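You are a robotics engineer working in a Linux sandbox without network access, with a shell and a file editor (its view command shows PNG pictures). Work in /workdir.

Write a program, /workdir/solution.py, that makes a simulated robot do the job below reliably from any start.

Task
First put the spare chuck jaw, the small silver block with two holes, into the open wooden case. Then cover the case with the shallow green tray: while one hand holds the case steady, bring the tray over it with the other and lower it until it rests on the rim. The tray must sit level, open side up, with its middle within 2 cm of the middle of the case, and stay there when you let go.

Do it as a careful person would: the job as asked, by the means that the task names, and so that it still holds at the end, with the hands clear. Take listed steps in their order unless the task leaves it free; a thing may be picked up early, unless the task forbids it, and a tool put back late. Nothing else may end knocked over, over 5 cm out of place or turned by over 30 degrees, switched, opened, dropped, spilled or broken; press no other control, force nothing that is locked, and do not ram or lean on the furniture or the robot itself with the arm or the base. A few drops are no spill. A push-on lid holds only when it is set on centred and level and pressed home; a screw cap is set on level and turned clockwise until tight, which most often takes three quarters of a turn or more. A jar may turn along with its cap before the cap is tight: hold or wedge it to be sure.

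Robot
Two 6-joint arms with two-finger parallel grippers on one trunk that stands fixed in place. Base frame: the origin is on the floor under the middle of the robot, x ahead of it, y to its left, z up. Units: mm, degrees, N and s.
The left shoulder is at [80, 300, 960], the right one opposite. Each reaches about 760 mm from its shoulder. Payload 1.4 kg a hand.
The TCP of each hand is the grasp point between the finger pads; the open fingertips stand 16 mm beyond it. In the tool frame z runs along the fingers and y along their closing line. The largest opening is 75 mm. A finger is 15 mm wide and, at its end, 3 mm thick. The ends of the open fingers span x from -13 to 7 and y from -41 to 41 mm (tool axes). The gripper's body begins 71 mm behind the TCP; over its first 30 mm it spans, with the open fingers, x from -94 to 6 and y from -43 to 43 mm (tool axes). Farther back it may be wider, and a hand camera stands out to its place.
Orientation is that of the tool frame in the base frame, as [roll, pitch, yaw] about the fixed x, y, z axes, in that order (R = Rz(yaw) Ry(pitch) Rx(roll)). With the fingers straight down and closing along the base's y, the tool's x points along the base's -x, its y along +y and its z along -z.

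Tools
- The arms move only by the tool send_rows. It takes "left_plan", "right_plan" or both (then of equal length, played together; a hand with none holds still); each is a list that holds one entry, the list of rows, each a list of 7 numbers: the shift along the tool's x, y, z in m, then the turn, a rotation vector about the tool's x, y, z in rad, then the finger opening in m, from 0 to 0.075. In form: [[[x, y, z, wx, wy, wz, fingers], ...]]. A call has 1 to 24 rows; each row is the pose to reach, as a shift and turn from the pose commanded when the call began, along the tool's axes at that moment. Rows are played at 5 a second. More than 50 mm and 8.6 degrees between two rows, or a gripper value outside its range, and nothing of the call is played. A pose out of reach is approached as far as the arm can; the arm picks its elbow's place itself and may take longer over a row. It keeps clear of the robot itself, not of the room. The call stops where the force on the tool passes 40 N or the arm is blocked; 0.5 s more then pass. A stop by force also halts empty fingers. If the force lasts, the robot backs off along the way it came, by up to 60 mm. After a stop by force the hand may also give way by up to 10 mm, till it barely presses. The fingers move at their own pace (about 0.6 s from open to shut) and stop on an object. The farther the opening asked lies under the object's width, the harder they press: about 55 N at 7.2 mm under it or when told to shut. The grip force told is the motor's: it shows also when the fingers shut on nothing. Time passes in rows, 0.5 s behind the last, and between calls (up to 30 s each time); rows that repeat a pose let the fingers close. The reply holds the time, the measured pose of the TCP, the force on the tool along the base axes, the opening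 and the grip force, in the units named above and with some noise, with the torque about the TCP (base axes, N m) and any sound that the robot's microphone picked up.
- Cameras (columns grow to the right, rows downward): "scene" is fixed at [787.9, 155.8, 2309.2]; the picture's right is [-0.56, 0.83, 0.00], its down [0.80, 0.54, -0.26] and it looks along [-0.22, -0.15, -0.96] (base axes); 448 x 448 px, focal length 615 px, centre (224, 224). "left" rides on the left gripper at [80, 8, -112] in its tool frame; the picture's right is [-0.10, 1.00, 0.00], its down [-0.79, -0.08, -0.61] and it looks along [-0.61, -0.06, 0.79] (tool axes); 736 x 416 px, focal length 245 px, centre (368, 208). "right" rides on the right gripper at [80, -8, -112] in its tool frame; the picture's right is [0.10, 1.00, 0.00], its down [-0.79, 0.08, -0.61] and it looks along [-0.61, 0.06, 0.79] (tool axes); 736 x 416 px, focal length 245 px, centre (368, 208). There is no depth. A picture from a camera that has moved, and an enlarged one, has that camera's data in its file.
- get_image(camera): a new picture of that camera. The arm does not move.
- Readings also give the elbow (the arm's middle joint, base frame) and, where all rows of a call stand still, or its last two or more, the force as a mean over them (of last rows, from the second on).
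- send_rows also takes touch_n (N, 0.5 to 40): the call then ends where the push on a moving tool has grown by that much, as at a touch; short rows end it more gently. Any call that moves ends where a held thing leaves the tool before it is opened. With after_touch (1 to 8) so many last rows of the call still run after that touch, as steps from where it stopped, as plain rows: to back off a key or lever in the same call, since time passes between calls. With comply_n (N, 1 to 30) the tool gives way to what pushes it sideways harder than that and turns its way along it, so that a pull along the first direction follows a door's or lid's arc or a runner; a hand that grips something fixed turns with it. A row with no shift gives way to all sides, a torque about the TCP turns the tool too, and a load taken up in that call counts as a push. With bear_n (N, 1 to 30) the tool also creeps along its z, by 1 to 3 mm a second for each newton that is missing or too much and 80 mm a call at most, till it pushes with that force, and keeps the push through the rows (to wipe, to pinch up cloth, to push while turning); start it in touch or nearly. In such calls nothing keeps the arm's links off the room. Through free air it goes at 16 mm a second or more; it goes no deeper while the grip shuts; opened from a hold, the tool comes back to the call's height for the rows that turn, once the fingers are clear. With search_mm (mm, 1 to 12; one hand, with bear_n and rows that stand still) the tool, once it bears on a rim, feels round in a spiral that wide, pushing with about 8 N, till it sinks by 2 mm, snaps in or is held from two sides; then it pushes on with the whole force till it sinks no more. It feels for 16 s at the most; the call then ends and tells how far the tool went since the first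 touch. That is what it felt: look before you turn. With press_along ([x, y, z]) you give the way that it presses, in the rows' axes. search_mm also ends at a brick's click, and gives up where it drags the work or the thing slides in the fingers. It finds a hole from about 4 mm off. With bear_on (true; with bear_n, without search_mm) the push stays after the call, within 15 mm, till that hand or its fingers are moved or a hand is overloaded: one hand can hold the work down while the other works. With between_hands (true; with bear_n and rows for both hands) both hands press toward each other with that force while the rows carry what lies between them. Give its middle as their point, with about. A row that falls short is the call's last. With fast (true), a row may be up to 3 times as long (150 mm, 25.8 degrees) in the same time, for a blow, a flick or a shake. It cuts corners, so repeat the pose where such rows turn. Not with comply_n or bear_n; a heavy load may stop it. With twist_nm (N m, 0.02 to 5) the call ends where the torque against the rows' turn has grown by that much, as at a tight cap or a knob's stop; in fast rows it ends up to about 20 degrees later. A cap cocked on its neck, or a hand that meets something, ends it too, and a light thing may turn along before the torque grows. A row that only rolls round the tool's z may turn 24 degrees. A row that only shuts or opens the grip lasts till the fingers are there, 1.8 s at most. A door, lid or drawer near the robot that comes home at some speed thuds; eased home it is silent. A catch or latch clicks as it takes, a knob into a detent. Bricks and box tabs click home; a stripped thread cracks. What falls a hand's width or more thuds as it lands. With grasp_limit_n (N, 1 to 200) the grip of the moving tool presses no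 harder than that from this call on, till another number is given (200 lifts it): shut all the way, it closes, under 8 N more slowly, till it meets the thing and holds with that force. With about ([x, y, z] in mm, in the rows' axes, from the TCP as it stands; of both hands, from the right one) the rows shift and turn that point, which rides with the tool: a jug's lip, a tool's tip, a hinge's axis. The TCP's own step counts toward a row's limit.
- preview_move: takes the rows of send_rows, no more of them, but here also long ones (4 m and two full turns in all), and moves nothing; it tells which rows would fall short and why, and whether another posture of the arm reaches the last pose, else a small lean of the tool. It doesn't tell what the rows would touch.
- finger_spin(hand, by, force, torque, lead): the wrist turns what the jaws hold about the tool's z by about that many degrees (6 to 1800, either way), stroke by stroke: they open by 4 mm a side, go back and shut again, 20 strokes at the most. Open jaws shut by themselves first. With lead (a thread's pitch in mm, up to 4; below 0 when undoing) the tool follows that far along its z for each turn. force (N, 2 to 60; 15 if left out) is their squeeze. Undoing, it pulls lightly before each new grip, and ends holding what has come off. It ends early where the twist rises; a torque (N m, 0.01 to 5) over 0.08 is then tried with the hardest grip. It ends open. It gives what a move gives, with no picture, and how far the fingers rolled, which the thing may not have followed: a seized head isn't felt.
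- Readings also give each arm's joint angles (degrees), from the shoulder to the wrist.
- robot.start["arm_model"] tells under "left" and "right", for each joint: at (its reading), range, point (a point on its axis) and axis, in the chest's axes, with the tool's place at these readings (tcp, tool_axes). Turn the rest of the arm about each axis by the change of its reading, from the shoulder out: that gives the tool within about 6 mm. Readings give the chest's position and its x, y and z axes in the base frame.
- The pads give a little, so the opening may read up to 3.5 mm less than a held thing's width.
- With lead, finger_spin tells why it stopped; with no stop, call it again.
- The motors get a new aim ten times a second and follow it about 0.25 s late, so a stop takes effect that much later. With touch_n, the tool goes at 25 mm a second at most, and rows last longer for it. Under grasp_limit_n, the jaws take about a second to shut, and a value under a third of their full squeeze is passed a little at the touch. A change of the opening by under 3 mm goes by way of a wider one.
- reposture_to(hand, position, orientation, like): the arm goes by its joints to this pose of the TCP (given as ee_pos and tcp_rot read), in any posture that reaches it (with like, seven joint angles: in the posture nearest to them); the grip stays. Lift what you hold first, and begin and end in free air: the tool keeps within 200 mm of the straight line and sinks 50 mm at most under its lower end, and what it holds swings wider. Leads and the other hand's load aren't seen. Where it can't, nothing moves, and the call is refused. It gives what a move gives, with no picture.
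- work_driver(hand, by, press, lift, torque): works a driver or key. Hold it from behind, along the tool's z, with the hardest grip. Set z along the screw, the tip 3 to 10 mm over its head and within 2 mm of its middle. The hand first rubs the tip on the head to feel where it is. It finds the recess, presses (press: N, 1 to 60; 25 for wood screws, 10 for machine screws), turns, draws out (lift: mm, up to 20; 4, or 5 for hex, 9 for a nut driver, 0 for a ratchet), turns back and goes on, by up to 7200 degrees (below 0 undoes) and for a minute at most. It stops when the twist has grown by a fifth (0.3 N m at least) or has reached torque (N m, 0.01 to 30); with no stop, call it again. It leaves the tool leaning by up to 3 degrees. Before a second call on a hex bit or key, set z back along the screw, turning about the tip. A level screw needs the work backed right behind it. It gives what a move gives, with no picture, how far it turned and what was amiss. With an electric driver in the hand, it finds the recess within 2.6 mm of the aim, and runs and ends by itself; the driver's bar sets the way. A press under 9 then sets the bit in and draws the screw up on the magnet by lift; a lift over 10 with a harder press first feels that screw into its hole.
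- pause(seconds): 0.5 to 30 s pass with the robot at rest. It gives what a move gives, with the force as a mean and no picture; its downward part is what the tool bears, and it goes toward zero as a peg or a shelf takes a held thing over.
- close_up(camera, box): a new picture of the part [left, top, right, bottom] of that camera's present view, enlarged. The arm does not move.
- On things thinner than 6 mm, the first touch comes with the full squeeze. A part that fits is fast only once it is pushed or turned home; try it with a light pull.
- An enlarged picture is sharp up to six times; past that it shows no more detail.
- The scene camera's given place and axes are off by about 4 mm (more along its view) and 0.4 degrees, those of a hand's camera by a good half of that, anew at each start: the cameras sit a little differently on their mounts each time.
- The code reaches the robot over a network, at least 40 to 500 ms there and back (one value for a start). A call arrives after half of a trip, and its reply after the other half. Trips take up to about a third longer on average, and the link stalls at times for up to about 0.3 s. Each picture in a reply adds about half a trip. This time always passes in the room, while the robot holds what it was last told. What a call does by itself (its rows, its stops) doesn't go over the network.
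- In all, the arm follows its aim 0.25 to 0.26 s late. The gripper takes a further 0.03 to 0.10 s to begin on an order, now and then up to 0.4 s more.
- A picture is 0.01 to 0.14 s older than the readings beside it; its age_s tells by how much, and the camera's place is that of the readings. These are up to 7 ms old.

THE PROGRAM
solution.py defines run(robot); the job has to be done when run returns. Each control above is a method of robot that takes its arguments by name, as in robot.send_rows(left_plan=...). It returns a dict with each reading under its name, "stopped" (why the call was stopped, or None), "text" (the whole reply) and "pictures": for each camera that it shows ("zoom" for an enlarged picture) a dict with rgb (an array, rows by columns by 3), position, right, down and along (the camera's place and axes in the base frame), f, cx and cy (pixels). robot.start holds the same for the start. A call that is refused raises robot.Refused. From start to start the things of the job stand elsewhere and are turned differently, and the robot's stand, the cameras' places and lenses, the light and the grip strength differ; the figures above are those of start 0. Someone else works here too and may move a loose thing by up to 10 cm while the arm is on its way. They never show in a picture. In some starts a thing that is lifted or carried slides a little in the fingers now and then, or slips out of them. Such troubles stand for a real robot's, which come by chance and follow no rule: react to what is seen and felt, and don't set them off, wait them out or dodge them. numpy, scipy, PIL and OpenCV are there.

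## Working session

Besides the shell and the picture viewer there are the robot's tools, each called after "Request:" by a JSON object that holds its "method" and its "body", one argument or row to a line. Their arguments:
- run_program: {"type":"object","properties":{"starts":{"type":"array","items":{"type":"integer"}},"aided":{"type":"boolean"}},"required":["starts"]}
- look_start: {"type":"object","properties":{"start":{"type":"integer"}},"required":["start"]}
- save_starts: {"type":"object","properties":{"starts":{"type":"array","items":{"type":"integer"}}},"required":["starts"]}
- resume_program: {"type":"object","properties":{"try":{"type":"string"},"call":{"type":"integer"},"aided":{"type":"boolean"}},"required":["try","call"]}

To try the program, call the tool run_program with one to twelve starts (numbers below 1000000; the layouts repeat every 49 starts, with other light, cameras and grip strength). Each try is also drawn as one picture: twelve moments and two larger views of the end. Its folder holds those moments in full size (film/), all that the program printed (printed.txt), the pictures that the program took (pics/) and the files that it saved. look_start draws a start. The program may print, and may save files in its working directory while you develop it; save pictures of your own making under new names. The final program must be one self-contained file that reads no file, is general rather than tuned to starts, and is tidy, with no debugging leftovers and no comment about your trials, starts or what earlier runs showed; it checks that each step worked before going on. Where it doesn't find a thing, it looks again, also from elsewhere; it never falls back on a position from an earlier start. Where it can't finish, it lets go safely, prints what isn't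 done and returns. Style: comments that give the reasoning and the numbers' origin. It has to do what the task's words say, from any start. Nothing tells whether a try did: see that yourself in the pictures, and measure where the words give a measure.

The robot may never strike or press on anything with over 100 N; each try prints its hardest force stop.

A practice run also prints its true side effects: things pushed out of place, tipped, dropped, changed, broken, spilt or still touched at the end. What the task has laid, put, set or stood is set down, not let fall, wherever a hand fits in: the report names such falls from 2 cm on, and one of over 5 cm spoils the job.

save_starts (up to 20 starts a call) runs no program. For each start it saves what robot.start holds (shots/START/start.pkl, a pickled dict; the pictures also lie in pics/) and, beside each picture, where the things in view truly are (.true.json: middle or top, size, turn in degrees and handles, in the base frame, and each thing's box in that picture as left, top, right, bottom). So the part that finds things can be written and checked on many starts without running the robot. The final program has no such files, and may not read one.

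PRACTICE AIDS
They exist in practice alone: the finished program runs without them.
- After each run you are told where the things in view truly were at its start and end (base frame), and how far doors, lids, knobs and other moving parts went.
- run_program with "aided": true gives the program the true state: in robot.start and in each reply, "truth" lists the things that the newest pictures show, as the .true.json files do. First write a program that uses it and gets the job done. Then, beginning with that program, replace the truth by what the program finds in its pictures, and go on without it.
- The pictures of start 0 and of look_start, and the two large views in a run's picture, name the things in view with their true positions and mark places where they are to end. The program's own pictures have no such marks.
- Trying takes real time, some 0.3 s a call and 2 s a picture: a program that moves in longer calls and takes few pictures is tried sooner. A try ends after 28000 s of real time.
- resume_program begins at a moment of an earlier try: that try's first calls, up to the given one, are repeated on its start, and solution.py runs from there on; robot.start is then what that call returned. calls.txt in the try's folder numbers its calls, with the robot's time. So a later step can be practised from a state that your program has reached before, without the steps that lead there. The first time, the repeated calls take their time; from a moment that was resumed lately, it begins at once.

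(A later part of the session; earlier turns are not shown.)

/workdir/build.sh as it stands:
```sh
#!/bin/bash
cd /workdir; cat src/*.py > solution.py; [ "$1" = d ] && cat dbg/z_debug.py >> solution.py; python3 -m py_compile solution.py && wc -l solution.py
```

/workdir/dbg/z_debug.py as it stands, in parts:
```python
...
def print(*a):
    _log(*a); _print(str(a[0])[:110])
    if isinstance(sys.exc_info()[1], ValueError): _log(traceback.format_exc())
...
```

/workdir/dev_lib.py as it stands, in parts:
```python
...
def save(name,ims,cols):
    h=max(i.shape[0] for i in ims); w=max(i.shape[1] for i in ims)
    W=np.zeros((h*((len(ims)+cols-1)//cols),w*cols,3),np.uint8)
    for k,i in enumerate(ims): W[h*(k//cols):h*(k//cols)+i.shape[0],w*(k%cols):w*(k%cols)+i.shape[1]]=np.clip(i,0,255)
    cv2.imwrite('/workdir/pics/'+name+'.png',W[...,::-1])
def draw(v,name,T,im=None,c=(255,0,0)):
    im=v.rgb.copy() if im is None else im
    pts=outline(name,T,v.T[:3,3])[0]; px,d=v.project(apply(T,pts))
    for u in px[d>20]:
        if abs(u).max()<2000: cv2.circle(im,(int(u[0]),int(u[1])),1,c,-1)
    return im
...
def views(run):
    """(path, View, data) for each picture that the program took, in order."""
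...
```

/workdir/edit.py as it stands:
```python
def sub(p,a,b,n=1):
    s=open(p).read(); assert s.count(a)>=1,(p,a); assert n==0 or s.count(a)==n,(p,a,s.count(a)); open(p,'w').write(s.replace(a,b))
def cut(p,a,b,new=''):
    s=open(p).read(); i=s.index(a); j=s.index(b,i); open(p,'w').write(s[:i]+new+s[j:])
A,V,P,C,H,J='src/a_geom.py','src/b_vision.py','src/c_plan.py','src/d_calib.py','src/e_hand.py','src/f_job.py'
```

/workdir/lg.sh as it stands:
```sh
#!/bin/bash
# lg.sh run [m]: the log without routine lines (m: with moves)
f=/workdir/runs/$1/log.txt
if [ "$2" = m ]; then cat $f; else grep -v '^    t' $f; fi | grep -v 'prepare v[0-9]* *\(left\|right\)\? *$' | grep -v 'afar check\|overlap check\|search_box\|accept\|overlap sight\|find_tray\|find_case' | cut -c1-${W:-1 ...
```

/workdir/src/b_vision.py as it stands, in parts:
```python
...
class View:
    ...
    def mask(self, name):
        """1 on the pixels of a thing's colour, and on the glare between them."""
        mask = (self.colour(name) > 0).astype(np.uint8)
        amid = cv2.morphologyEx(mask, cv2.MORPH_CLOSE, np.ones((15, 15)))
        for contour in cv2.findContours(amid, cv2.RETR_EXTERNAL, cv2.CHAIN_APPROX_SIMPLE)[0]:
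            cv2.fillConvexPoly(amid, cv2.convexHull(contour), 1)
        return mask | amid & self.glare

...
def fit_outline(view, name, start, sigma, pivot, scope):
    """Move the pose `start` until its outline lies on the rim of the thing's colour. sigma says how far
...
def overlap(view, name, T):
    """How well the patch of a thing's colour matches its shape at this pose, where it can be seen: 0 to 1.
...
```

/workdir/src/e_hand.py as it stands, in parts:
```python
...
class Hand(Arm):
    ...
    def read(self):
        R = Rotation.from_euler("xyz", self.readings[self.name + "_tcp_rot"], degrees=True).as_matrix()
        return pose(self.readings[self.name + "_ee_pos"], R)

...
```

Request:
{"method": "run_program", "body": {
  "starts": [1029,1030,1031,1032,1033,1034,1035,1036,1037,1038,1039,1040],
  "aided": true
}}

```text
start 1029: the program ran to its end; ended at 158 s after 116 calls; force stops 0; side effects: none; picture: runs/032_start1029/film.png
truly, at the start (base frame, mm): soft chuck jaw middle [581.0, -379.0, 820.0], turned 132.0 degrees; small wooden case middle [471.0, -83.0, 849.0], turned -67.0 degrees; finished parts tray middle [478.0, 282.0, 822.0], turned -90.0 degrees; parts scale tare button middle [664.0, 405.0, 819.0], slid to -0.0 (shut 0.0, open 2.0); parts scale middle [750.0, 460.0, 809.0], turned -90.0 degrees; deburrer switch middle [648.0, -340.0, 842.0], turned to -40.0 degrees (shut -40.0, open 40.0)
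truly, at the end (base frame, mm): soft chuck jaw middle [473.0, -83.0, 830.0], turned -173.0 degrees; small wooden case middle [471.0, -83.0, 849.0], turned -67.0 degrees; finished parts tray middle [473.0, -83.0, 920.0], turned 176.0 degrees; deburrer switch middle [648.0, -340.0, 842.0], turned to -40.0 degrees (shut -40.0, open 40.0)
truly, parts that move: parts scale tare button slides from 0 (shut) to 2 (open) mm: -0 at the start, -0 to -0 on the way, -0 at the end; deburrer switch turns from -40 (shut) to 40 (open) degrees: -40 at the start, -40 to -40 on the way, -40 at the end; gauge slide slides from 0 (shut) to 56 (open) mm: 0 at the start, 0 to 0 on the way, 0 at the end; deburring cone turns from 0 (shut) to 360 (open) degrees: 0 at the start, 0 to 0 on the way, 0 at the end
Done: the jaw is in the case and the tray rests on the rim, 2 mm from the middle.

start 1030: the program ran to its end; ended at 198 s after 116 calls; force stops 0; side effects: none; picture: runs/032_start1030/film.png
truly, at the start (base frame, mm): soft chuck jaw middle [530.0, -326.0, 820.0], turned 55.0 degrees; small wooden case middle [471.0, -45.0, 849.0], turned -21.0 degrees; finished parts tray middle [464.0, 275.0, 822.0], turned -90.0 degrees; parts scale tare button middle [664.0, 405.0, 819.0], slid to -0.0 (shut 0.0, open 2.0); parts scale middle [750.0, 460.0, 809.0], turned -90.0 degrees; deburrer switch middle [648.0, -340.0, 842.0], turned to -40.0 degrees (shut -40.0, open 40.0)
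truly, at the end (base frame, mm): small wooden case middle [471.0, -45.0, 849.0], turned -21.0 degrees; finished parts tray middle [471.0, -40.0, 920.0], turned -144.0 degrees; feed dial middle [252.0, -852.0, 1065.0], turned to 60.0 degrees (shut -60.0, open 60.0); mode switch middle [197.0, -854.0, 1065.0], turned to 40.0 degrees (shut -40.0, open 40.0); home key middle [305.0, -859.0, 1073.0], slid to -0.0 (shut 0.0, open 3.0); chip conveyor key middle [328.0, -859.0, 1073.0], slid to -0.0 (shut 0.0, open 3.0); lamp key middle [351.0, -859.0, 1073.0], slid to -0.0 (shut 0.0, open 3.0); panel key on its tie wire middle [310.0, -868.0, 1119.0], turned to 0.0 degrees (shut 0.0, open 6.0); coolant key middle [373.0, -859.0, 1073.0], slid to -0.0 (shut 0.0, open 3.0); reset key middle [240.0, -877.0, 1166.0], slid to -0.0 (shut 0.0, open 3.0); cycle stop key middle [206.0, -877.0, 1166.0], slid to -0.0 (shut 0.0, open 3.0); spindle jog key middle [272.0, -877.0, 1166.0], slid to -0.0 (shut 0.0, open 3.0); cycle start key middle [172.0, -877.0, 1166.0], slid to -0.0 (shut 0.0, open 3.0); counter zero key middle [304.0, -877.0, 1166.0], slid to -0.0 (shut 0.0, open 3.0)
truly, parts that move: parts scale tare button slides from 0 (shut) to 2 (open) mm: -0 at the start, -0 to -0 on the way, -0 at the end; deburrer switch turns from -40 (shut) to 40 (open) degrees: -40 at the start, -40 to -40 on the way, -40 at the end; gauge slide slides from 0 (shut) to 56 (open) mm: 0 at the start, 0 to 0 on the way, 0 at the end; feed dial turns from -60 (shut) to 60 (open) degrees: 60 at the start, 60 to 60 on the way, 60 at the end; mode switch turns from -40 (shut) to 40 (open) degrees: 40 at the start, 40 to 40 on the way, 40 at the end; home key slides from 0 (shut) to 3 (open) mm: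 -0 at the start, -0 to -0 on the way, -0 at the end; chip conveyor key slides from 0 (shut) to 3 (open) mm: -0 at the start, -0 to -0 on the way, -0 at the end; lamp key slides from 0 (shut) to 3 (open) mm: -0 at the start, -0 to -0 on the way, -0 at the end
Done: the jaw is in the case and the tray rests on the rim, 4 mm from the middle.

start 1031: the program ran to its end; ended at 432 s after 314 calls; force stops 0; side effects: none; picture: runs/032_start1031/film.png
truly, at the start (base frame, mm): soft chuck jaw middle [564.0, -333.0, 820.0], turned -174.0 degrees; small wooden case middle [538.0, -54.0, 849.0], turned -96.0 degrees; finished parts tray middle [548.0, 311.0, 822.0], turned -90.0 degrees; drives on key middle [458.0, -711.0, 1065.0], slid to -0.0 (shut 0.0, open 3.0); gauge slide middle [688.0, 105.0, 845.0], slid to 0.0 (shut 0.0, open 56.0); parts scale tare button middle [664.0, 555.0, 819.0], slid to -0.0 (shut 0.0, open 2.0)
truly, at the end (base frame, mm): soft chuck jaw middle [536.0, -70.0, 830.0], turned 175.0 degrees; small wooden case middle [538.0, -53.0, 849.0], turned -95.0 degrees; finished parts tray middle [540.0, -54.0, 920.0], turned -40.0 degrees; deburrer switch middle [648.0, -190.0, 842.0], turned to -40.0 degrees (shut -40.0, open 40.0)
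truly, parts that move: drives on key slides from 0 (shut) to 3 (open) mm: -0 at the start, -0 to -0 on the way, -0 at the end; gauge slide slides from 0 (shut) to 56 (open) mm: 0 at the start, 0 to 0 on the way, 0 at the end; parts scale tare button slides from 0 (shut) to 2 (open) mm: -0 at the start, -0 to -0 on the way, -0 at the end; deburrer switch turns from -40 (shut) to 40 (open) degrees: -40 at the start, -40 to -40 on the way, -40 at the end; deburring cone turns from 0 (shut) to 360 (open) degrees: 0 at the start, 0 to 0 on the way, 0 at the end
Setback: the right hand does not see the jaw where it was.
Setback: the jaw has slipped out of the right hand.
Setback: the tray has slid in the fingers.
Setback: the tray has slipped out of the left hand.
Setback: the tray has slid in the fingers.
Done: the jaw is in the case and the tray rests on the rim, 3 mm from the middle.

start 1032: the program ran to its end; ended at 225 s after 115 calls; force stops 0; side effects: none; picture: runs/032_start1032/film.png
truly, at the start (base frame, mm): soft chuck jaw middle [529.0, -252.0, 820.0], turned 121.0 degrees; small wooden case middle [379.0, -137.0, 849.0], turned 179.0 degrees; finished parts tray middle [392.0, 252.0, 822.0], turned -90.0 degrees; deburrer switch middle [548.0, -190.0, 842.0], turned to -40.0 degrees (shut -40.0, open 40.0); deburring cone middle [640.0, -190.0, 918.0], turned to 0.0 degrees (shut 0.0, open 360.0); gauge slide middle [588.0, 105.0, 845.0], slid to 0.0 (shut 0.0, open 56.0); parts scale tare button middle [564.0, 555.0, 819.0], slid to -0.0 (shut 0.0, open 2.0); chip brush middle [745.0, 380.0, 808.0], turned -92.0 degrees; parts scale middle [650.0, 610.0, 809.0], turned -90.0 degrees; sponge middle [730.0, -33.0, 816.0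]
truly, at the end (base frame, mm): small wooden case middle [379.0, -137.0, 849.0], turned 179.0 degrees; finished parts tray middle [375.0, -136.0, 920.0], turned -125.0 degrees; door key middle [296.0, -709.0, 1073.0], slid to -0.0 (shut 0.0, open 3.0); chuck key middle [319.0, -709.0, 1073.0], slid to -0.0 (shut 0.0, open 3.0); drives on key middle [358.0, -711.0, 1065.0], slid to -0.0 (shut 0.0, open 3.0); way oil key middle [374.0, -730.0, 1176.0], slid to -0.0 (shut 0.0, open 3.0); deburrer switch middle [548.0, -190.0, 842.0], turned to -40.0 degrees (shut -40.0, open 40.0); deburring cone middle [640.0, -190.0, 918.0], turned to 0.0 degrees (shut 0.0, open 360.0)
truly, parts that move: deburrer switch turns from -40 (shut) to 40 (open) degrees: -40 at the start, -40 to -40 on the way, -40 at the end; deburring cone turns from 0 (shut) to 360 (open) degrees: 0 at the start, 0 to 0 on the way, 0 at the end; gauge slide slides from 0 (shut) to 56 (open) mm: 0 at the start, 0 to 0 on the way, 0 at the end; parts scale tare button slides from 0 (shut) to 2 (open) mm: -0 at the start, -0 to -0 on the way, -0 at the end; coolant key slides from 0 (shut) to 3 (open) mm: -0 at the start, -0 to -0 on the way, -0 at the end; chuck key slides from 0 (shut) to 3 (open) mm: -0 at the start, -0 to -0 on the way, -0 at the end; feed dial turns from -60 (shut) to 60 (open) degrees: 60 at the start, 60 to 60 on the way, 60 at the end; panel key on its tie wire turns from 0 (shut) to 6 (open) degrees: 0 at the start, 0 to 0 on the way, 0 at the end
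Done: the jaw is in the case and the tray rests on the rim, 4 mm from the middle.

start 1033: the program ran to its end; ended at 242 s after 159 calls; force stops 0; side effects: none; picture: runs/032_start1033/film.png
truly, at the start (base frame, mm): soft chuck jaw middle [411.0, -80.0, 820.0], turned 55.0 degrees; small wooden case middle [482.0, 130.0, 849.0], turned 172.0 degrees; finished parts tray middle [543.0, 495.0, 822.0], turned -90.0 degrees; deburrer switch middle [648.0, -190.0, 842.0], turned to -40.0 degrees (shut -40.0, open 40.0); gauge slide middle [688.0, 105.0, 845.0], slid to 0.0 (shut 0.0, open 56.0); deburring cone middle [740.0, -190.0, 918.0], turned to 0.0 degrees (shut 0.0, open 360.0); parts scale tare button middle [664.0, 555.0, 819.0], slid to -0.0 (shut 0.0, open 2.0)
truly, at the end (base frame, mm): small wooden case middle [482.0, 130.0, 849.0], turned 172.0 degrees; finished parts tray middle [486.0, 131.0, 920.0], turned 135.0 degrees; feed dial middle [252.0, -703.0, 1065.0], turned to 60.0 degrees (shut -60.0, open 60.0); home key middle [305.0, -709.0, 1073.0], slid to -0.0 (shut 0.0, open 3.0); chip conveyor key middle [328.0, -709.0, 1073.0], slid to -0.0 (shut 0.0, open 3.0); lamp key middle [351.0, -709.0, 1073.0], slid to -0.0 (shut 0.0, open 3.0); coolant key middle [373.0, -709.0, 1073.0], slid to -0.0 (shut 0.0, open 3.0); panel key on its tie wire middle [310.0, -718.0, 1119.0], turned to 0.0 degrees (shut 0.0, open 6.0); door key middle [396.0, -709.0, 1073.0], slid to -0.0 (shut 0.0, open 3.0); chuck key middle [419.0, -709.0, 1073.0], slid to -0.0 (shut 0.0, open 3.0); drives on key middle [458.0, -711.0, 1065.0], slid to -0.0 (shut 0.0, open 3.0); way oil key middle [474.0, -730.0, 1176.0], slid to -0.0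 (shut 0.0, open 3.0); handwheel middle [473.0, -745.0, 1240.0], turned to 0.0 degrees (shut 0.0, open 360.0)
truly, parts that move: deburrer switch turns from -40 (shut) to 40 (open) degrees: -40 at the start, -40 to -40 on the way, -40 at the end; gauge slide slides from 0 (shut) to 56 (open) mm: 0 at the start, 0 to 0 on the way, 0 at the end; deburring cone turns from 0 (shut) to 360 (open) degrees: 0 at the start, 0 to 0 on the way, 0 at the end; parts scale tare button slides from 0 (shut) to 2 (open) mm: -0 at the start, -0 to -0 on the way, -0 at the end; cycle start key slides from 0 (shut) to 3 (open) mm: -0 at the start, -0 to -0 on the way, -0 at the end; home key slides from 0 (shut) to 3 (open) mm: -0 at the start, -0 to -0 on the way, -0 at the end; chip conveyor key slides from 0 (shut) to 3 (open) mm: -0 at the start, -0 to -0 on the way, -0 at the end; mode switch turns from -40 (shut) to 40 (open) degrees: 40 at the start, 40 to 40 on the way, 40 at the end
Setback: the left hand does not see the jaw where it was.
Setback: the tray has been moved.
Done: the jaw is in the case and the tray rests on the rim, 3 mm from the middle.

start 1034: the program ran to its end; ended at 318 s after 229 calls; force stops 0; side effects: none; picture: runs/032_start1034/film.png
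truly, at the start (base frame, mm): soft chuck jaw middle [531.0, -288.0, 820.0], turned -41.0 degrees; small wooden case middle [424.0, -108.0, 849.0], turned -176.0 degrees; finished parts tray middle [464.0, 244.0, 822.0], turned -90.0 degrees; drives on key middle [408.0, -761.0, 1065.0], slid to -0.0 (shut 0.0, open 3.0); gauge slide middle [638.0, 55.0, 845.0], slid to 0.0 (shut 0.0, open 56.0); parts scale middle [700.0, 560.0, 809.0], turned -90.0 degrees; chip brush middle [795.0, 330.0, 808.0], turned -92.0 degrees
truly, at the end (base frame, mm): soft chuck jaw middle [427.0, -107.0, 826.0], turned -25.0 degrees; small wooden case middle [424.0, -108.0, 849.0], turned -176.0 degrees; finished parts tray middle [426.0, -107.0, 920.0], turned -30.0 degrees; coolant key middle [323.0, -759.0, 1073.0], slid to -0.0 (shut 0.0, open 3.0); door key middle [346.0, -759.0, 1073.0], slid to -0.0 (shut 0.0, open 3.0); chuck key middle [369.0, -759.0, 1073.0], slid to -0.0 (shut 0.0, open 3.0); drives on key middle [408.0, -761.0, 1065.0], slid to -0.0 (shut 0.0, open 3.0); deburrer switch middle [598.0, -240.0, 842.0], turned to -39.7 degrees (shut -40.0, open 40.0); way oil key middle [424.0, -780.0, 1176.0], slid to -0.0 (shut 0.0, open 3.0); deburring cone middle [690.0, -240.0, 918.0], turned to 0.0 degrees (shut 0.0, open 360.0)
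truly, parts that move: drives on key slides from 0 (shut) to 3 (open) mm: -0 at the start, -0 to -0 on the way, -0 at the end; gauge slide slides from 0 (shut) to 56 (open) mm: 0 at the start, 0 to 0 on the way, 0 at the end; deburrer switch turns from -40 (shut) to 40 (open) degrees: -40 at the start, -40 to -39.5 on the way, -39.7 at the end; deburring cone turns from 0 (shut) to 360 (open) degrees: 0 at the start, 0 to 0 on the way, 0 at the end; parts scale tare button slides from 0 (shut) to 2 (open) mm: -0 at the start, -0 to -0 on the way, -0 at the end; home key slides from 0 (shut) to 3 (open) mm: -0 at the start, -0 to -0 on the way, -0 at the end; feed dial turns from -60 (shut) to 60 (open) degrees: 60 at the start, 60 to 60 on the way, 60 at the end; chuck key slides from 0 (shut) to 3 (open) mm: -0 at the start, -0 to -0 on the way, -0 at the end
Setback: the jaw has slipped out of the right hand.
Setback: the tray has slipped out of the left hand.
Setback: the tray has slid in the fingers.
Done: the jaw is in the case and the tray rests on the rim, 2 mm from the middle.

start 1035: the program ran to its end; ended at 186 s after 119 calls; force stops 0; side effects: none; picture: runs/032_start1035/film.png
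truly, at the start (base frame, mm): soft chuck jaw middle [497.0, -58.0, 820.0], turned 170.0 degrees; small wooden case middle [440.0, 113.0, 849.0], turned -180.0 degrees; finished parts tray middle [358.0, 517.0, 822.0], turned -90.0 degrees; deburrer switch middle [548.0, -190.0, 842.0], turned to -40.0 degrees (shut -40.0, open 40.0); deburring cone middle [640.0, -190.0, 918.0], turned to 0.0 degrees (shut 0.0, open 360.0); gauge slide middle [588.0, 105.0, 845.0], slid to 0.0 (shut 0.0, open 56.0); parts scale tare button middle [564.0, 555.0, 819.0], slid to -0.0 (shut 0.0, open 2.0); chip brush middle [745.0, 380.0, 808.0], turned -92.0 degrees; sponge middle [730.0, 153.0, 816.0]; parts scale middle [650.0, 610.0, 809.0], turned -90.0 degrees
truly, at the end (base frame, mm): small wooden case middle [440.0, 113.0, 849.0], turned -180.0 degrees; finished parts tray middle [443.0, 113.0, 920.0], turned 120.0 degrees; door key middle [296.0, -709.0, 1073.0], slid to -0.0 (shut 0.0, open 3.0); chuck key middle [319.0, -709.0, 1073.0], slid to -0.0 (shut 0.0, open 3.0); coolant key middle [273.0, -709.0, 1073.0], slid to -0.0 (shut 0.0, open 3.0); lamp key middle [251.0, -709.0, 1073.0], slid to -0.0 (shut 0.0, open 3.0); drives on key middle [358.0, -711.0, 1065.0], slid to -0.0 (shut 0.0, open 3.0); chip conveyor key middle [228.0, -709.0, 1073.0], slid to -0.0 (shut 0.0, open 3.0); home key middle [205.0, -709.0, 1073.0], slid to -0.0 (shut 0.0, open 3.0); panel key on its tie wire middle [210.0, -718.0, 1119.0], turned to 0.0 degrees (shut 0.0, open 6.0); deburrer switch middle [548.0, -190.0, 842.0], turned to -40.0 degrees (shut -40.0, open 40.0); way oil key middle [374.0, -730.0, 1176.0], slid to -0.0 (shut 0.0, open 3.0); deburring cone middle [640.0,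 -190.0, 918.0], turned to 0.0 degrees (shut 0.0, open 360.0); handwheel middle [373.0, -745.0, 1240.0], turned to 0.0 degrees (shut 0.0, open 360.0)
truly, parts that move: deburrer switch turns from -40 (shut) to 40 (open) degrees: -40 at the start, -40 to -40 on the way, -40 at the end; deburring cone turns from 0 (shut) to 360 (open) degrees: 0 at the start, 0 to 0 on the way, 0 at the end; gauge slide slides from 0 (shut) to 56 (open) mm: 0 at the start, 0 to 0 on the way, 0 at the end; parts scale tare button slides from 0 (shut) to 2 (open) mm: -0 at the start, -0 to -0 on the way, -0 at the end; press ram slides from 0 (shut) to 40 (open) mm: -0 at the start, -0 to -0 on the way, -0 at the end; press lever turns from 0 (shut) to 70 (open) degrees: -0 at the start, -0 to -0 on the way, -0 at the end; door key slides from 0 (shut) to 3 (open) mm: -0 at the start, -0 to -0 on the way, -0 at the end; chuck key slides from 0 (shut) to 3 (open) mm: -0 at the start, -0 to -0 on the way, -0 at the end
Done: the jaw is in the case and the tray rests on the rim, 2 mm from the middle.

start 1036: the program ran to its end; ended at 172 s after 123 calls; force stops 0; side effects: none; picture: runs/032_start1036/film.png
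truly, at the start (base frame, mm): soft chuck jaw middle [450.0, -242.0, 820.0], turned -12.0 degrees; small wooden case middle [433.0, 41.0, 849.0], turned 45.0 degrees; finished parts tray middle [450.0, 473.0, 822.0], turned -90.0 degrees; deburrer switch middle [598.0, -240.0, 842.0], turned to -40.0 degrees (shut -40.0, open 40.0); deburring cone middle [690.0, -240.0, 918.0], turned to 0.0 degrees (shut 0.0, open 360.0); parts scale tare button middle [614.0, 505.0, 819.0], slid to -0.0 (shut 0.0, open 2.0); gauge slide middle [638.0, 55.0, 845.0], slid to 0.0 (shut 0.0, open 56.0); parts scale middle [700.0, 560.0, 809.0], turned -90.0 degrees; chip brush middle [795.0, 330.0, 808.0], turned -92.0 degrees; sponge middle [780.0, 110.0, 816.0]
truly, at the end (base frame, mm): small wooden case middle [434.0, 41.0, 849.0], turned 45.0 degrees; finished parts tray middle [431.0, 41.0, 920.0], turned -167.0 degrees; coolant key middle [323.0, -759.0, 1073.0], slid to -0.0 (shut 0.0, open 3.0); door key middle [346.0, -759.0, 1073.0], slid to -0.0 (shut 0.0, open 3.0); chuck key middle [369.0, -759.0, 1073.0], slid to -0.0 (shut 0.0, open 3.0); deburrer switch middle [598.0, -240.0, 842.0], turned to -40.0 degrees (shut -40.0, open 40.0); drives on key middle [408.0, -761.0, 1065.0], slid to -0.0 (shut 0.0, open 3.0); deburring cone middle [690.0, -240.0, 918.0], turned to 0.0 degrees (shut 0.0, open 360.0); way oil key middle [424.0, -780.0, 1176.0], slid to -0.0 (shut 0.0, open 3.0)
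truly, parts that move: deburrer switch turns from -40 (shut) to 40 (open) degrees: -40 at the start, -40 to -40 on the way, -40 at the end; deburring cone turns from 0 (shut) to 360 (open) degrees: 0 at the start, 0 to 0 on the way, 0 at the end; parts scale tare button slides from 0 (shut) to 2 (open) mm: -0 at the start, -0 to -0 on the way, -0 at the end; gauge slide slides from 0 (shut) to 56 (open) mm: 0 at the start, 0 to 0 on the way, 0 at the end; coolant key slides from 0 (shut) to 3 (open) mm: -0 at the start, -0 to -0 on the way, -0 at the end; door key slides from 0 (shut) to 3 (open) mm: -0 at the start, -0 to -0 on the way, -0 at the end; chuck key slides from 0 (shut) to 3 (open) mm: -0 at the start, -0 to -0 on the way, -0 at the end; drives on key slides from 0 (shut) to 3 (open) mm: -0 at the start, -0 to -0 on the way, -0 at the end
Setback: the right hand does not see the jaw where it was.
Done: the jaw is in the case and the tray rests on the rim, 4 mm from the middle.

start 1037: the program ran to its end; ended at 239 s after 171 calls; force stops 0; side effects: none; picture: runs/032_start1037/film.png
truly, at the start (base frame, mm): soft chuck jaw middle [515.0, -276.0, 820.0], turned 27.0 degrees; small wooden case middle [454.0, 22.0, 849.0], turned 72.0 degrees; finished parts tray middle [371.0, 401.0, 822.0], turned -90.0 degrees; deburrer switch middle [598.0, -190.0, 842.0], turned to -40.0 degrees (shut -40.0, open 40.0); gauge slide middle [638.0, 105.0, 845.0], slid to 0.0 (shut 0.0, open 56.0); deburring cone middle [690.0, -190.0, 918.0], turned to 0.0 degrees (shut 0.0, open 360.0); parts scale tare button middle [614.0, 555.0, 819.0], slid to -0.0 (shut 0.0, open 2.0); chip brush middle [795.0, 380.0, 808.0], turned -92.0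 degrees; parts scale middle [700.0, 610.0, 809.0], turned -90.0 degrees; sponge middle [780.0, 79.0, 816.0]
truly, at the end (base frame, mm): small wooden case middle [454.0, 21.0, 849.0], turned 72.0 degrees; finished parts tray middle [450.0, 23.0, 920.0], turned -149.0 degrees; lamp key middle [301.0, -709.0, 1073.0], slid to -0.0 (shut 0.0, open 3.0); coolant key middle [323.0, -709.0, 1073.0], slid to -0.0 (shut 0.0, open 3.0); door key middle [346.0, -709.0, 1073.0], slid to -0.0 (shut 0.0, open 3.0); chuck key middle [369.0, -709.0, 1073.0], slid to -0.0 (shut 0.0, open 3.0); drives on key middle [408.0, -711.0, 1065.0], slid to -0.0 (shut 0.0, open 3.0); way oil key middle [424.0, -730.0, 1176.0], slid to -0.0 (shut 0.0, open 3.0); deburrer switch middle [598.0, -190.0, 842.0], turned to -40.0 degrees (shut -40.0, open 40.0)
truly, parts that move: deburrer switch turns from -40 (shut) to 40 (open) degrees: -40 at the start, -40 to -40 on the way, -40 at the end; gauge slide slides from 0 (shut) to 56 (open) mm: 0 at the start, 0 to 0 on the way, 0 at the end; deburring cone turns from 0 (shut) to 360 (open) degrees: 0 at the start, 0 to 0 on the way, 0 at the end; parts scale tare button slides from 0 (shut) to 2 (open) mm: -0 at the start, -0 to -0 on the way, -0 at the end; coolant key slides from 0 (shut) to 3 (open) mm: -0 at the start, -0 to -0 on the way, -0 at the end; door key slides from 0 (shut) to 3 (open) mm: -0 at the start, -0 to -0 on the way, -0 at the end; feed dial turns from -60 (shut) to 60 (open) degrees: 60 at the start, 60 to 60 on the way, 60 at the end; panel key on its tie wire turns from 0 (shut) to 6 (open) degrees: 0 at the start, 0 to 0 on the way, 0 at the end
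Setback: the jaw has slipped out of the right hand.
Setback: the left hand does not see the tray where it should be.
Done: the jaw is in the case and the tray rests on the rim, 6 mm from the middle.

start 1038: the program ran to its end; ended at 167 s after 114 calls; force stops 0; side effects: none; picture: runs/032_start1038/film.png
truly, at the start (base frame, mm): soft chuck jaw middle [507.0, -85.0, 820.0], turned 79.0 degrees; small wooden case middle [376.0, 103.0, 849.0], turned 13.0 degrees; finished parts tray middle [355.0, 490.0, 822.0], turned -90.0 degrees; deburrer switch middle [548.0, -140.0, 842.0], turned to -40.0 degrees (shut -40.0, open 40.0); gauge slide middle [588.0, 155.0, 845.0], slid to 0.0 (shut 0.0, open 56.0); deburring cone middle [640.0, -140.0, 918.0], turned to 0.0 degrees (shut 0.0, open 360.0); parts scale tare button middle [564.0, 605.0, 819.0], slid to -0.0 (shut 0.0, open 2.0); sponge middle [730.0, 185.0, 816.0]; chip brush middle [745.0, 430.0, 808.0], turned -92.0 degrees; parts scale middle [650.0, 660.0, 809.0], turned -90.0 degrees
truly, at the end (base frame, mm): small wooden case middle [376.0, 104.0, 849.0], turned 13.0 degrees; finished parts tray middle [373.0, 103.0, 920.0], turned 162.0 degrees; door key middle [296.0, -659.0, 1073.0], slid to -0.0 (shut 0.0, open 3.0); coolant key middle [273.0, -659.0, 1073.0], slid to -0.0 (shut 0.0, open 3.0); chuck key middle [319.0, -659.0, 1073.0], slid to -0.0 (shut 0.0, open 3.0); drives on key middle [358.0, -661.0, 1065.0], slid to -0.0 (shut 0.0, open 3.0); way oil key middle [374.0, -680.0, 1176.0], slid to -0.0 (shut 0.0, open 3.0); deburrer switch middle [548.0, -140.0, 842.0], turned to -40.0 degrees (shut -40.0, open 40.0); deburring cone middle [640.0,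 -140.0, 918.0], turned to 0.0 degrees (shut 0.0, open 360.0)
truly, parts that move: deburrer switch turns from -40 (shut) to 40 (open) degrees: -40 at the start, -40 to -40 on the way, -40 at the end; gauge slide slides from 0 (shut) to 56 (open) mm: 0 at the start, 0 to 0 on the way, 0 at the end; deburring cone turns from 0 (shut) to 360 (open) degrees: 0 at the start, 0 to 0 on the way, 0 at the end; parts scale tare button slides from 0 (shut) to 2 (open) mm: -0 at the start, -0 to -0 on the way, -0 at the end; lamp key slides from 0 (shut) to 3 (open) mm: -0 at the start, -0 to -0 on the way, -0 at the end; door key slides from 0 (shut) to 3 (open) mm: -0 at the start, -0 to -0 on the way, -0 at the end; coolant key slides from 0 (shut) to 3 (open) mm: -0 at the start, -0 to -0 on the way, -0 at the end; chuck key slides from 0 (shut) to 3 (open) mm: -0 at the start, -0 to -0 on the way, -0 at the end
Done: the jaw is in the case and the tray rests on the rim, 3 mm from the middle.

start 1039: the program ran to its end; ended at 224 s after 139 calls; force stops 0; side effects: none; picture: runs/032_start1039/film.png
truly, at the start (base frame, mm): soft chuck jaw middle [467.0, -201.0, 820.0], turned 52.0 degrees; small wooden case middle [467.0, -17.0, 849.0], turned -10.0 degrees; finished parts tray middle [423.0, 416.0, 822.0], turned -90.0 degrees; deburrer switch middle [598.0, -140.0, 842.0], turned to -40.0 degrees (shut -40.0, open 40.0); gauge slide middle [638.0, 155.0, 845.0], slid to 0.0 (shut 0.0, open 56.0); deburring cone middle [690.0, -140.0, 918.0], turned to 0.0 degrees (shut 0.0, open 360.0); parts scale tare button middle [614.0, 605.0, 819.0], slid to -0.0 (shut 0.0, open 2.0); chip brush middle [795.0, 430.0, 808.0], turned -92.0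 degrees
truly, at the end (base frame, mm): soft chuck jaw middle [449.0, -10.0, 826.0], turned -10.0 degrees; small wooden case middle [467.0, -16.0, 849.0], turned -10.0 degrees; finished parts tray middle [469.0, -20.0, 920.0], turned 135.0 degrees; lamp key middle [301.0, -659.0, 1073.0], slid to -0.0 (shut 0.0, open 3.0); chip conveyor key middle [278.0, -659.0, 1073.0], slid to -0.0 (shut 0.0, open 3.0); coolant key middle [323.0, -659.0, 1073.0], slid to -0.0 (shut 0.0, open 3.0); door key middle [346.0, -659.0, 1073.0], slid to -0.0 (shut 0.0, open 3.0); chuck key middle [369.0, -659.0, 1073.0], slid to -0.0 (shut 0.0, open 3.0); drives on key middle [408.0, -661.0, 1065.0], slid to -0.0 (shut 0.0, open 3.0); way oil key middle [424.0, -680.0, 1176.0], slid to -0.0 (shut 0.0, open 3.0); deburrer switch middle [598.0, -140.0, 842.0], turned to -40.0 degrees (shut -40.0, open 40.0)
truly, parts that move: deburrer switch turns from -40 (shut) to 40 (open) degrees: -40 at the start, -40 to -40 on the way, -40 at the end; gauge slide slides from 0 (shut) to 56 (open) mm: 0 at the start, 0 to 0 on the way, 0 at the end; deburring cone turns from 0 (shut) to 360 (open) degrees: 0 at the start, 0 to 0 on the way, 0 at the end; parts scale tare button slides from 0 (shut) to 2 (open) mm: -0 at the start, -0 to -0 on the way, -0 at the end; coolant key slides from 0 (shut) to 3 (open) mm: -0 at the start, -0 to -0 on the way, -0 at the end; door key slides from 0 (shut) to 3 (open) mm: -0 at the start, -0 to -0 on the way, -0 at the end; feed dial turns from -60 (shut) to 60 (open) degrees: 60 at the start, 60 to 60 on the way, 60 at the end; chuck key slides from 0 (shut) to 3 (open) mm: -0 at the start, -0 to -0 on the way, -0 at the end
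Setback: the jaw has slipped out of the right hand.
Done: the jaw is in the case and the tray rests on the rim, 3 mm from the middle.

start 1040: the program ran to its end; ended at 231 s after 158 calls; force stops 0; side effects: none; picture: runs/032_start1040/film.png
truly, at the start (base frame, mm): soft chuck jaw middle [463.0, -354.0, 820.0], turned 37.0 degrees; small wooden case middle [507.0, -140.0, 849.0], turned 92.0 degrees; finished parts tray middle [462.0, 321.0, 822.0], turned -90.0 degrees; parts scale tare button middle [664.0, 405.0, 819.0], slid to -0.0 (shut 0.0, open 2.0); parts scale middle [750.0, 460.0, 809.0], turned -90.0 degrees; deburrer switch middle [648.0, -340.0, 842.0], turned to -40.0 degrees (shut -40.0, open 40.0)
truly, at the end (base frame, mm): soft chuck jaw middle [523.0, -132.0, 830.0], turned 3.0 degrees; small wooden case middle [508.0, -140.0, 849.0], turned 92.0 degrees; finished parts tray middle [505.0, -137.0, 920.0], turned -35.0 degrees; deburrer switch middle [648.0, -340.0, 842.0], turned to -40.0 degrees (shut -40.0, open 40.0); deburring cone middle [740.0, -340.0, 918.0], turned to 0.0 degrees (shut 0.0, open 360.0)
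truly, parts that move: parts scale tare button slides from 0 (shut) to 2 (open) mm: -0 at the start, -0 to -0 on the way, -0 at the end; deburrer switch turns from -40 (shut) to 40 (open) degrees: -40 at the start, -40 to -40 on the way, -40 at the end; deburring cone turns from 0 (shut) to 360 (open) degrees: 0 at the start, 0 to 0 on the way, 0 at the end; gauge slide slides from 0 (shut) to 56 (open) mm: 0 at the start, 0 to 0 on the way, 0 at the end
Done: the jaw is in the case and the tray rests on the rim, 4 mm from the middle.
```

```bash
cd /workdir && W=170 ./lg.sh 032_start1034 m | sed -n 1,75p; echo ......; W=170 ./lg.sh 032_start1037 | grep -n -B8 -A6 "does not see the tray"
```

```text
    t1.9 l n5  at [397. 301. 938.] err [ 2. -0.  7.  0. -1. -0.] F [-1. -0. -2.] w 74.9  
    t4.6 l n10  at [ 237.  476. 1044.] err [ 0.  0. -4.  0.  1.  0.] F [2. 1. 1.] w 74.9  
  cross left slack 22
    t6.1 r n4  at [ 291. -571.  938.] err [ 1. -1.  7. -1. -1.  0.] F [-0. -0. -3.] w 74.9  
    t8.7 r n9  at [ 237. -477. 1045.] err [-0.  1. -5.  1.  0. -0.] F [ 3. -2.  5.] w 74.9  
  cross right slack 22
  fit_from_afar fit_level tray share 1.00 seen 880 diff [ 0.4  0.3 -0. ]
  search_jaw [78. 32. 40.] True 0.87 [ 531. -278.  800.] 140; 0.25 [633. 188. 800.] 85; 0.17 [654.  32. 800.] 5 cpu 1.8
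  search_jaw [78. 32. 40.] True 0.90 [ 531. -278.  800.] 140
  survey case [425. -99. 800.] 4 | tray [462. 255. 800.] 90 | jaw [ 531. -278.  800.] 140 in False cpu 4.1
  plan_jaw 0.93 right lean 10 skew [-9. -0.] x 0 op 66.0 spot None cpu 1.7
    t18.0 r n14  at [ 363. -106. 1016.] err [-0.  3.  0.  0.  0.  0.] F [-7. -4. -5.] w 74.9  
  cross right slack 22
  fit_outline case share 1.00 seen 552 diff [-2.9  2.5  1.3  2.6 -0.2 -2. ] tilt 2.6
  learn right [ 3.7  3.8 -0.9 -2.   0.1  2. ]
  plan_jaw 0.93 right lean 10 skew [-9. -0.] x 0 op 66.0 spot None cpu 1.8
    t22.8 r n9  at [ 519. -278.  955.] err [-1. -1. -4.  0.  0. -0.] F [-3.  0. -1.] w 65.9  
  cross right slack 20
    t24.6 r n5  at [ 520. -279.  884.] err [-1.  0. -4.  0.  1.  0.] F [ 3. -0.  1.] w 65.9  
  fit_jaw 0.74 diff [ 6.7 -5.1 -5.2  0. ]
  learn right [-2.5  8.2  0.9 -1.3  1.   2.1]
    t26.5 r n2  at [ 514. -277.  874.] err [ 5. -2.  6. -0. -1.  0.] F [-6.  1. -0.] w 65.9  
    t27.6 r n2  at [ 523. -278.  880.] err [-3. -1. -0. -0.  0. -0.] F [ 3. -1.  1.] w 65.9  
    t29.2 r n4 T at [ 527. -279.  873.] err [-2.  1. -5. -0.  1.  0.] F [-4.  0.  1.] w 65.9  
    t30.6 r n4 T at [ 526. -278.  862.] err [-0. -0. -1.  0.  0.  0.] F [-2. -0.  1.] w 65.9  
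    t32.0 r n4 T at [ 529. -279.  849.] err [-1.  0.  1.  0. -0.  0.] F [-0.  1.  2.] w 65.9  
    t33.4 r n4 T at [ 530. -279.  837.] err [ 0.  0. -1.  0. -0.  0.] F [0. 1. 2.] w 65.9  
    t34.7 r n3 T at [ 531. -279.  828.] err [ 0.  0.  1. -0. -0. -0.] F [-1.  0.  2.] w 65.9  
    t36.2 r n1  at [ 531. -280.  827.] err [ 1.  1.  1.  0. -0.  0.] F [-1. -0.  2.] w 32.0  
    t37.6 r n4  at [ 521. -279.  847.] err [10. -0. 26.  0. -3. -0.] F [-0. -1. -6.] w 32.0  
  prepare v09 right truth [522.0, -287.0, 839.0] yaw -41.0 tilt 5 | est [ 522. -279.  839.] yaw 140 tilt 7.1
  fit_held_jaw 0.74 slide -2.1
    t41.3 r n9  at [ 508. -279.  994.] err [ -2.  -0. -12.   0.   2.  -0.] F [ 0.  0. -1.] w 0.0 (right hand): the held thing left the tool; the commanded pose is now the
Setback: the jaw has slipped out of the right hand.
    t42.3 r n1  at [ 508. -279.  994.] err [-0. -0.  0.  0.  0. -0.] F [ 1. -1. -0.] w 14.0  
    t43.7 r n4 T at [ 507. -279. 1010.] err [ 1. -0. -3. -0.  1.  0.] F [-8.  0. -3.] w 14.0  
    t45.2 r n4 T at [ 508. -279. 1022.] err [-0.  0. -0. -0.  0. -0.] F [-7. -0. -3.] w 14.0  
    t46.4 r n3  at [ 510. -279. 1039.] err [-1.  0.  7.  0.  1.  0.] F [-7. -1. -4.] w 14.0  ['right hand out of reach, approached as far as the arm can: row 3 (row 3: jo
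    t49.2 r n9  at [ 293. -385. 1041.] err [ 2. -1. -1. -0. -1.  0.] F [2. 1. 3.] w 14.0  
  cross right slack 23
  fit_from_afar fit_level tray share 1.00 seen 880 diff [0.4 0.2 0. ]
  foreign_area 0
  search_jaw [78. 32. 40.] True 0.26 [632. 185. 800.] 85; 0.14 [ 620. -278.  800.] 145 cpu 1.6
  search_jaw [78. 32. 40.] False 0.79 [ 548. -243.  800.] 135; 0.62 [ 641. -239.  800.] 90; 0.55 [654. 100. 800.] 0 cpu 1.3
  search_jaw [78. 32. 40.] False 0.64 [ 547. -244.  800.] 135
  search_jaw [78. 40. 32.] False 0.76 [ 552. -246.  800.] 135; 0.52 [657. 121. 800.] 0; 0.49 [ 645. -242.  800.] 90 cpu 1.3
  search_jaw [78. 40. 32.] False 0.80 [ 551. -246.  800.] 135
  search_jaw [40. 32. 78.] False 0.67 [ 550. -243.  800.] 135; 0.64 [652.  69. 800.] 0; 0.39 [ 627. -242.  800.] 100 cpu 1.5
  search_jaw [40. 32. 78.] False 0.60 [ 555. -245.  800.] 45
  survey case [425. -99. 800.] 4 | tray [462. 255. 800.] 90 | jaw [ 551. -246.  800.] 135 in False cpu 8.0
  plan_jaw 0.38 right lean 10 skew [-27.  -0.] x 22 op 66.0 spot None cpu 2.1
    t61.8 r n10  at [ 509. -243.  962.] err [ 2.  2. -3.  1.  0.  0.] F [-6. -0. -1.] w 66.3  
  cross right slack 45
    t63.9 r n6  at [ 517. -240.  887.] err [-5. -1. -4. -0.  1. -0.] F [ 3. -0.  2.] w 66.3  
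  fit_jaw 0.69 diff [ 3.9  1.5 -1.   0. ]
  learn right [-4.   7.1 -1.  -1.7  0.6  1.6]
    t66.2 r n4 T at [ 513. -239.  873.] err [ 6. -0.  5. -0. -1. -0.] F [-5.  0. -0.] w 66.3  
    t67.6 r n4 T at [ 525. -235.  866.] err [-0. -2. -1. -0.  0. -0.] F [-4. -0.  0.] w 66.3  
    t69.0 r n4 T at [ 529. -235.  854.] err [-1.  1.  0. -0.  0. -0.] F [-4. -1.  2.] w 66.3  
    t70.4 r n4 T at [ 534. -231.  844.] err [-0. -0. -0.  0.  0.  0.] F [-3. -0.  1.] w 66.3  
    t71.7 r n3 T at [ 535. -231.  838.] err [ 1.  1. -0.  0. -0.  0.] F [-4.  1.  1.] w 66.3  
    t73.2 r n1  at [ 534. -231.  842.] err [ 1.  0. -4. -1. -1.  0.] F [-1. -2.  5.] w 42.5  
    t75.1 r n4  at [ 525. -232.  856.] err [ 9.  0. 32.  1. -3.  0.] F [ 1. -0. -5.] w 40.2  
  prepare v18 right truth [549.0, -251.0, 825.0] yaw -47.0 tilt 77 | est [ 547. -240.  831.] yaw 134 tilt 23.8
  fit_held_jaw 0.71 slide 1.5
    t78.0 r n9  at [ 480. -232.  999.] err [ 5.  1.  1.  1.  0. -0.] F [ 0.  1. -5.] w 40.2  
  prepare v19 right truth [505.0, -251.0, 971.0] yaw -47.0 tilt 74 | est [ 504. -241.  974.] yaw 134 tilt 26.3
  fit_held_jaw 0.66 slide -4.0
  plan_jaw_place 1.10 [425. -99. 810.] 154
    t81.3 r n11  at [ 355. -119. 1035.] err [-1.  1. -1.  0.  1. -0.] F [ 2.  0. -4.] w 39.8  
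    t82.8 r n4  at [ 362. -114. 1003.] err [ -1.  -1. -10.  -1.   2.  -0.] F [-7. -4. -7.] w 39.8  
  cross right slack 12
    t83.8 r n2  at [ 362. -113.  995.] err [-2. -1. -1. -0.  0. -0.] F [-4. -3. -5.] w 39.8  
  prepare v20  truth [384.0, -132.0, 967.0] yaw -26.0 tilt 97 | est [ 383. -122.  971.] yaw 154 tilt 0.4
    t85.4 r n4  at [402. -91. 965.] err [ 2.  1.  3.  0. -0.  0.] F [-5. -3. -5.] w 39.8  
......
51-  fit_outline tray share 0.99 seen 692 diff [-2.1  5.6  0.8  0.2  1.4 -0.7] tilt 1.5
52-  learn left [ 2.8 -8.7  1.7 -0.2 -2.1 -0.9]
53-  plan_cover 1.20 lean 35 at [ 0.  82.5] goal [460.  17. 898.] -50 hold True
54-  cross right slack 38
55-  fit_outline case share 0.91 seen 688 diff [-4.3  4.4  3.3  0.8 -0.7 -0.2] tilt 1.1
56-  learn right [10.2 -9.4 -1.6 -4.7  1.   2.6]
57-  cross left slack 22
58-  fit_outline tray share 0.52 seen 284 diff [-0.5  3.2  8.8  2.4 -0.5 -0.8] tilt 2.4
59:Setback: the left hand does not see the tray where it should be.
60-  cross left slack 21
61-  cross right slack 22
62-  fit_from_afar fit_level tray share 1.00 seen 928 diff [-0.1  0.   0. ]
63-  survey case [459.  17. 800.] 72 | tray [377. 399. 800.] 90 in True cpu 1.8
64-  plan_cover 1.08 lean 10 at [ 0.  82.5] goal [459.  17. 898.] 30 hold True
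65-  cross left slack 15
```

```bash
cd /workdir && grep -n -B8 "does not see the tray" runs/032_start1037/log.txt | cut -c1-170; cat > dev_show.py <<'EOF'
from dev_lib import *
import sys
run=sys.argv[1]; ims=[]
vs=views('runs/'+run)
for a in sys.argv[2:]:
    k,name=a.split(':'); p,v,d=vs[int(k)-1]
    im=v.rgb.copy(); im[v.hidden>0]*=0.6
    if name in d['at']: draw(v,name,d['at'][name],im)
    m=v.mask(name); e=cv2.morphologyEx(m,cv2.MORPH_GRADIENT,np.ones((2,2)))>0; im[e]=(255,255,0)
    ims+= [v.rgb,im]
save('show',ims,2)
EOF
```

```text
180-    t138.0 l n7  at [294. 369. 944.] err [ 0.  0.  1.  0.  0. -0.] F [ 2. -0.  0.] w 38.1  
181-  cross left slack 22
182-    t139.6 l n5  at [295. 372. 873.] err [-0. -3. -3. -0.  0. -0.] F [1. 1. 1.] w 38.1  
183-  prepare v30 
184-  fit_from_afar check tray share 0.99 seen 740 diff [0.6 0.1 0.2]
185-  overlap check tray 0.95
186-  prepare v31 left
187-  fit_outline tray share 0.52 seen 284 diff [-0.5  3.2  8.8  2.4 -0.5 -0.8] tilt 2.4
188:Setback: the left hand does not see the tray where it should be.
```

```bash
cd /workdir && python3 dev_show.py 032_start1037 31:tray
```

```text
(no output)
```

View /workdir/pics/show.png

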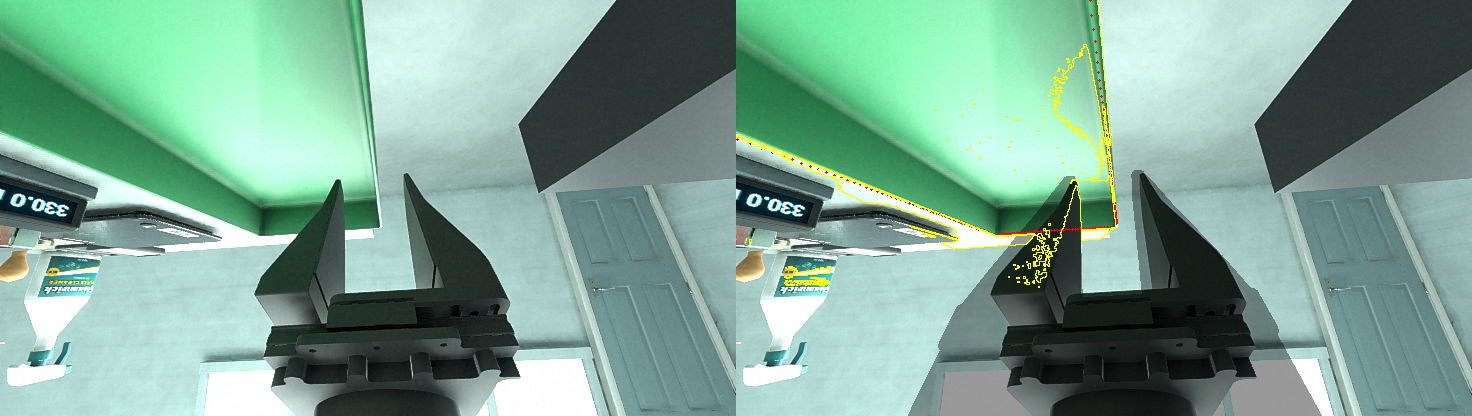

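```bash
cd /workdir && python3 - <<'EOF'
from edit import *
sub(V,'''amid = cv2.morphologyEx(mask, cv2.MORPH_CLOSE, np.ones((15, 15)))''','''amid = cv2.morphologyEx(mask & (self.hidden == 0), cv2.MORPH_CLOSE, np.ones((15, 15)))''')
EOF
cat > dev_s1.py <<'EOF'
# all hand sightings of a free tray/case in recent runs: share with the present code
from dev_lib import *
import sys,re
for run in sorted(sum([glob.glob('runs/'+a) for a in sys.argv[1:]],[])):
    log=open(run+'/log.txt').read().split('\n'); vs=views(run); out=[]
    for i,l in enumerate(log):
        m=re.match(r'  prepare v(\d+) (left|right) *$',l); n=re.match(r'  fit_outline (\w+) share (\S+)',log[i+1]) if m else None
        if not n: continue
        p,v,d=vs[int(m[1])-1]; name=n[1]
        f=fit_outline(v,name,d['at'][name],[15]*3+[5]*3,d['hands'][m[2]][0][:3,3],56)
        o=overlap(v,name,f.T)
        if min(f.share,float(n[2]))<0.85 or o<0.82: out.append(f'v{m[1]} {name} {n[2]}->{f.share:.2f} ov {o:.2f}')
    print(run[5:],out,flush=True)
EOF
python3 dev_s1.py '03[12]_*'
```

```text
Traceback (most recent call last):
  File "/workdir/dev_s1.py", line 10, in <module>
    f=fit_outline(v,name,d['at'][name],[15]*3+[5]*3,d['hands'][m[2]][0][:3,3],56)
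                         ~~~~~~~^^^^^^
KeyError: 'case'
```

```bash
cd /workdir && sed -i "s/        p,v,d=vs\[int(m\[1\])-1\]; name=n\[1\]/        p,v,d=vs[int(m[1])-1]; name=n[1]\n        if name not in d['at']: continue/" dev_s1.py && python3 dev_s1.py '03[12]_*'
```

```text
031_start1015 ['v23 case 0.84->0.85 ov 0.94', 'v40 case 0.91->0.25 ov 0.31']
031_start1068 []
032_start1029 ['v19 case 0.81->0.81 ov 0.90']
032_start1030 []
032_start1031 ['v05 case 0.78->0.78 ov 0.95']
032_start1032 []
032_start1033 []
032_start1034 []
032_start1035 ['v24 case 0.80->0.81 ov 0.94', 'v26 tray 0.82->0.87 ov 0.94']
032_start1036 []
032_start1037 ['v31 tray 0.52->0.89 ov 0.94', 'v35 case 0.80->0.80 ov 0.96']
032_start1038 []
032_start1039 ['v34 tray 0.84->0.87 ov 0.85']
032_start1040 []
```

```bash
cd /workdir && ./build.sh d
```

```text
1949 solution.py
```

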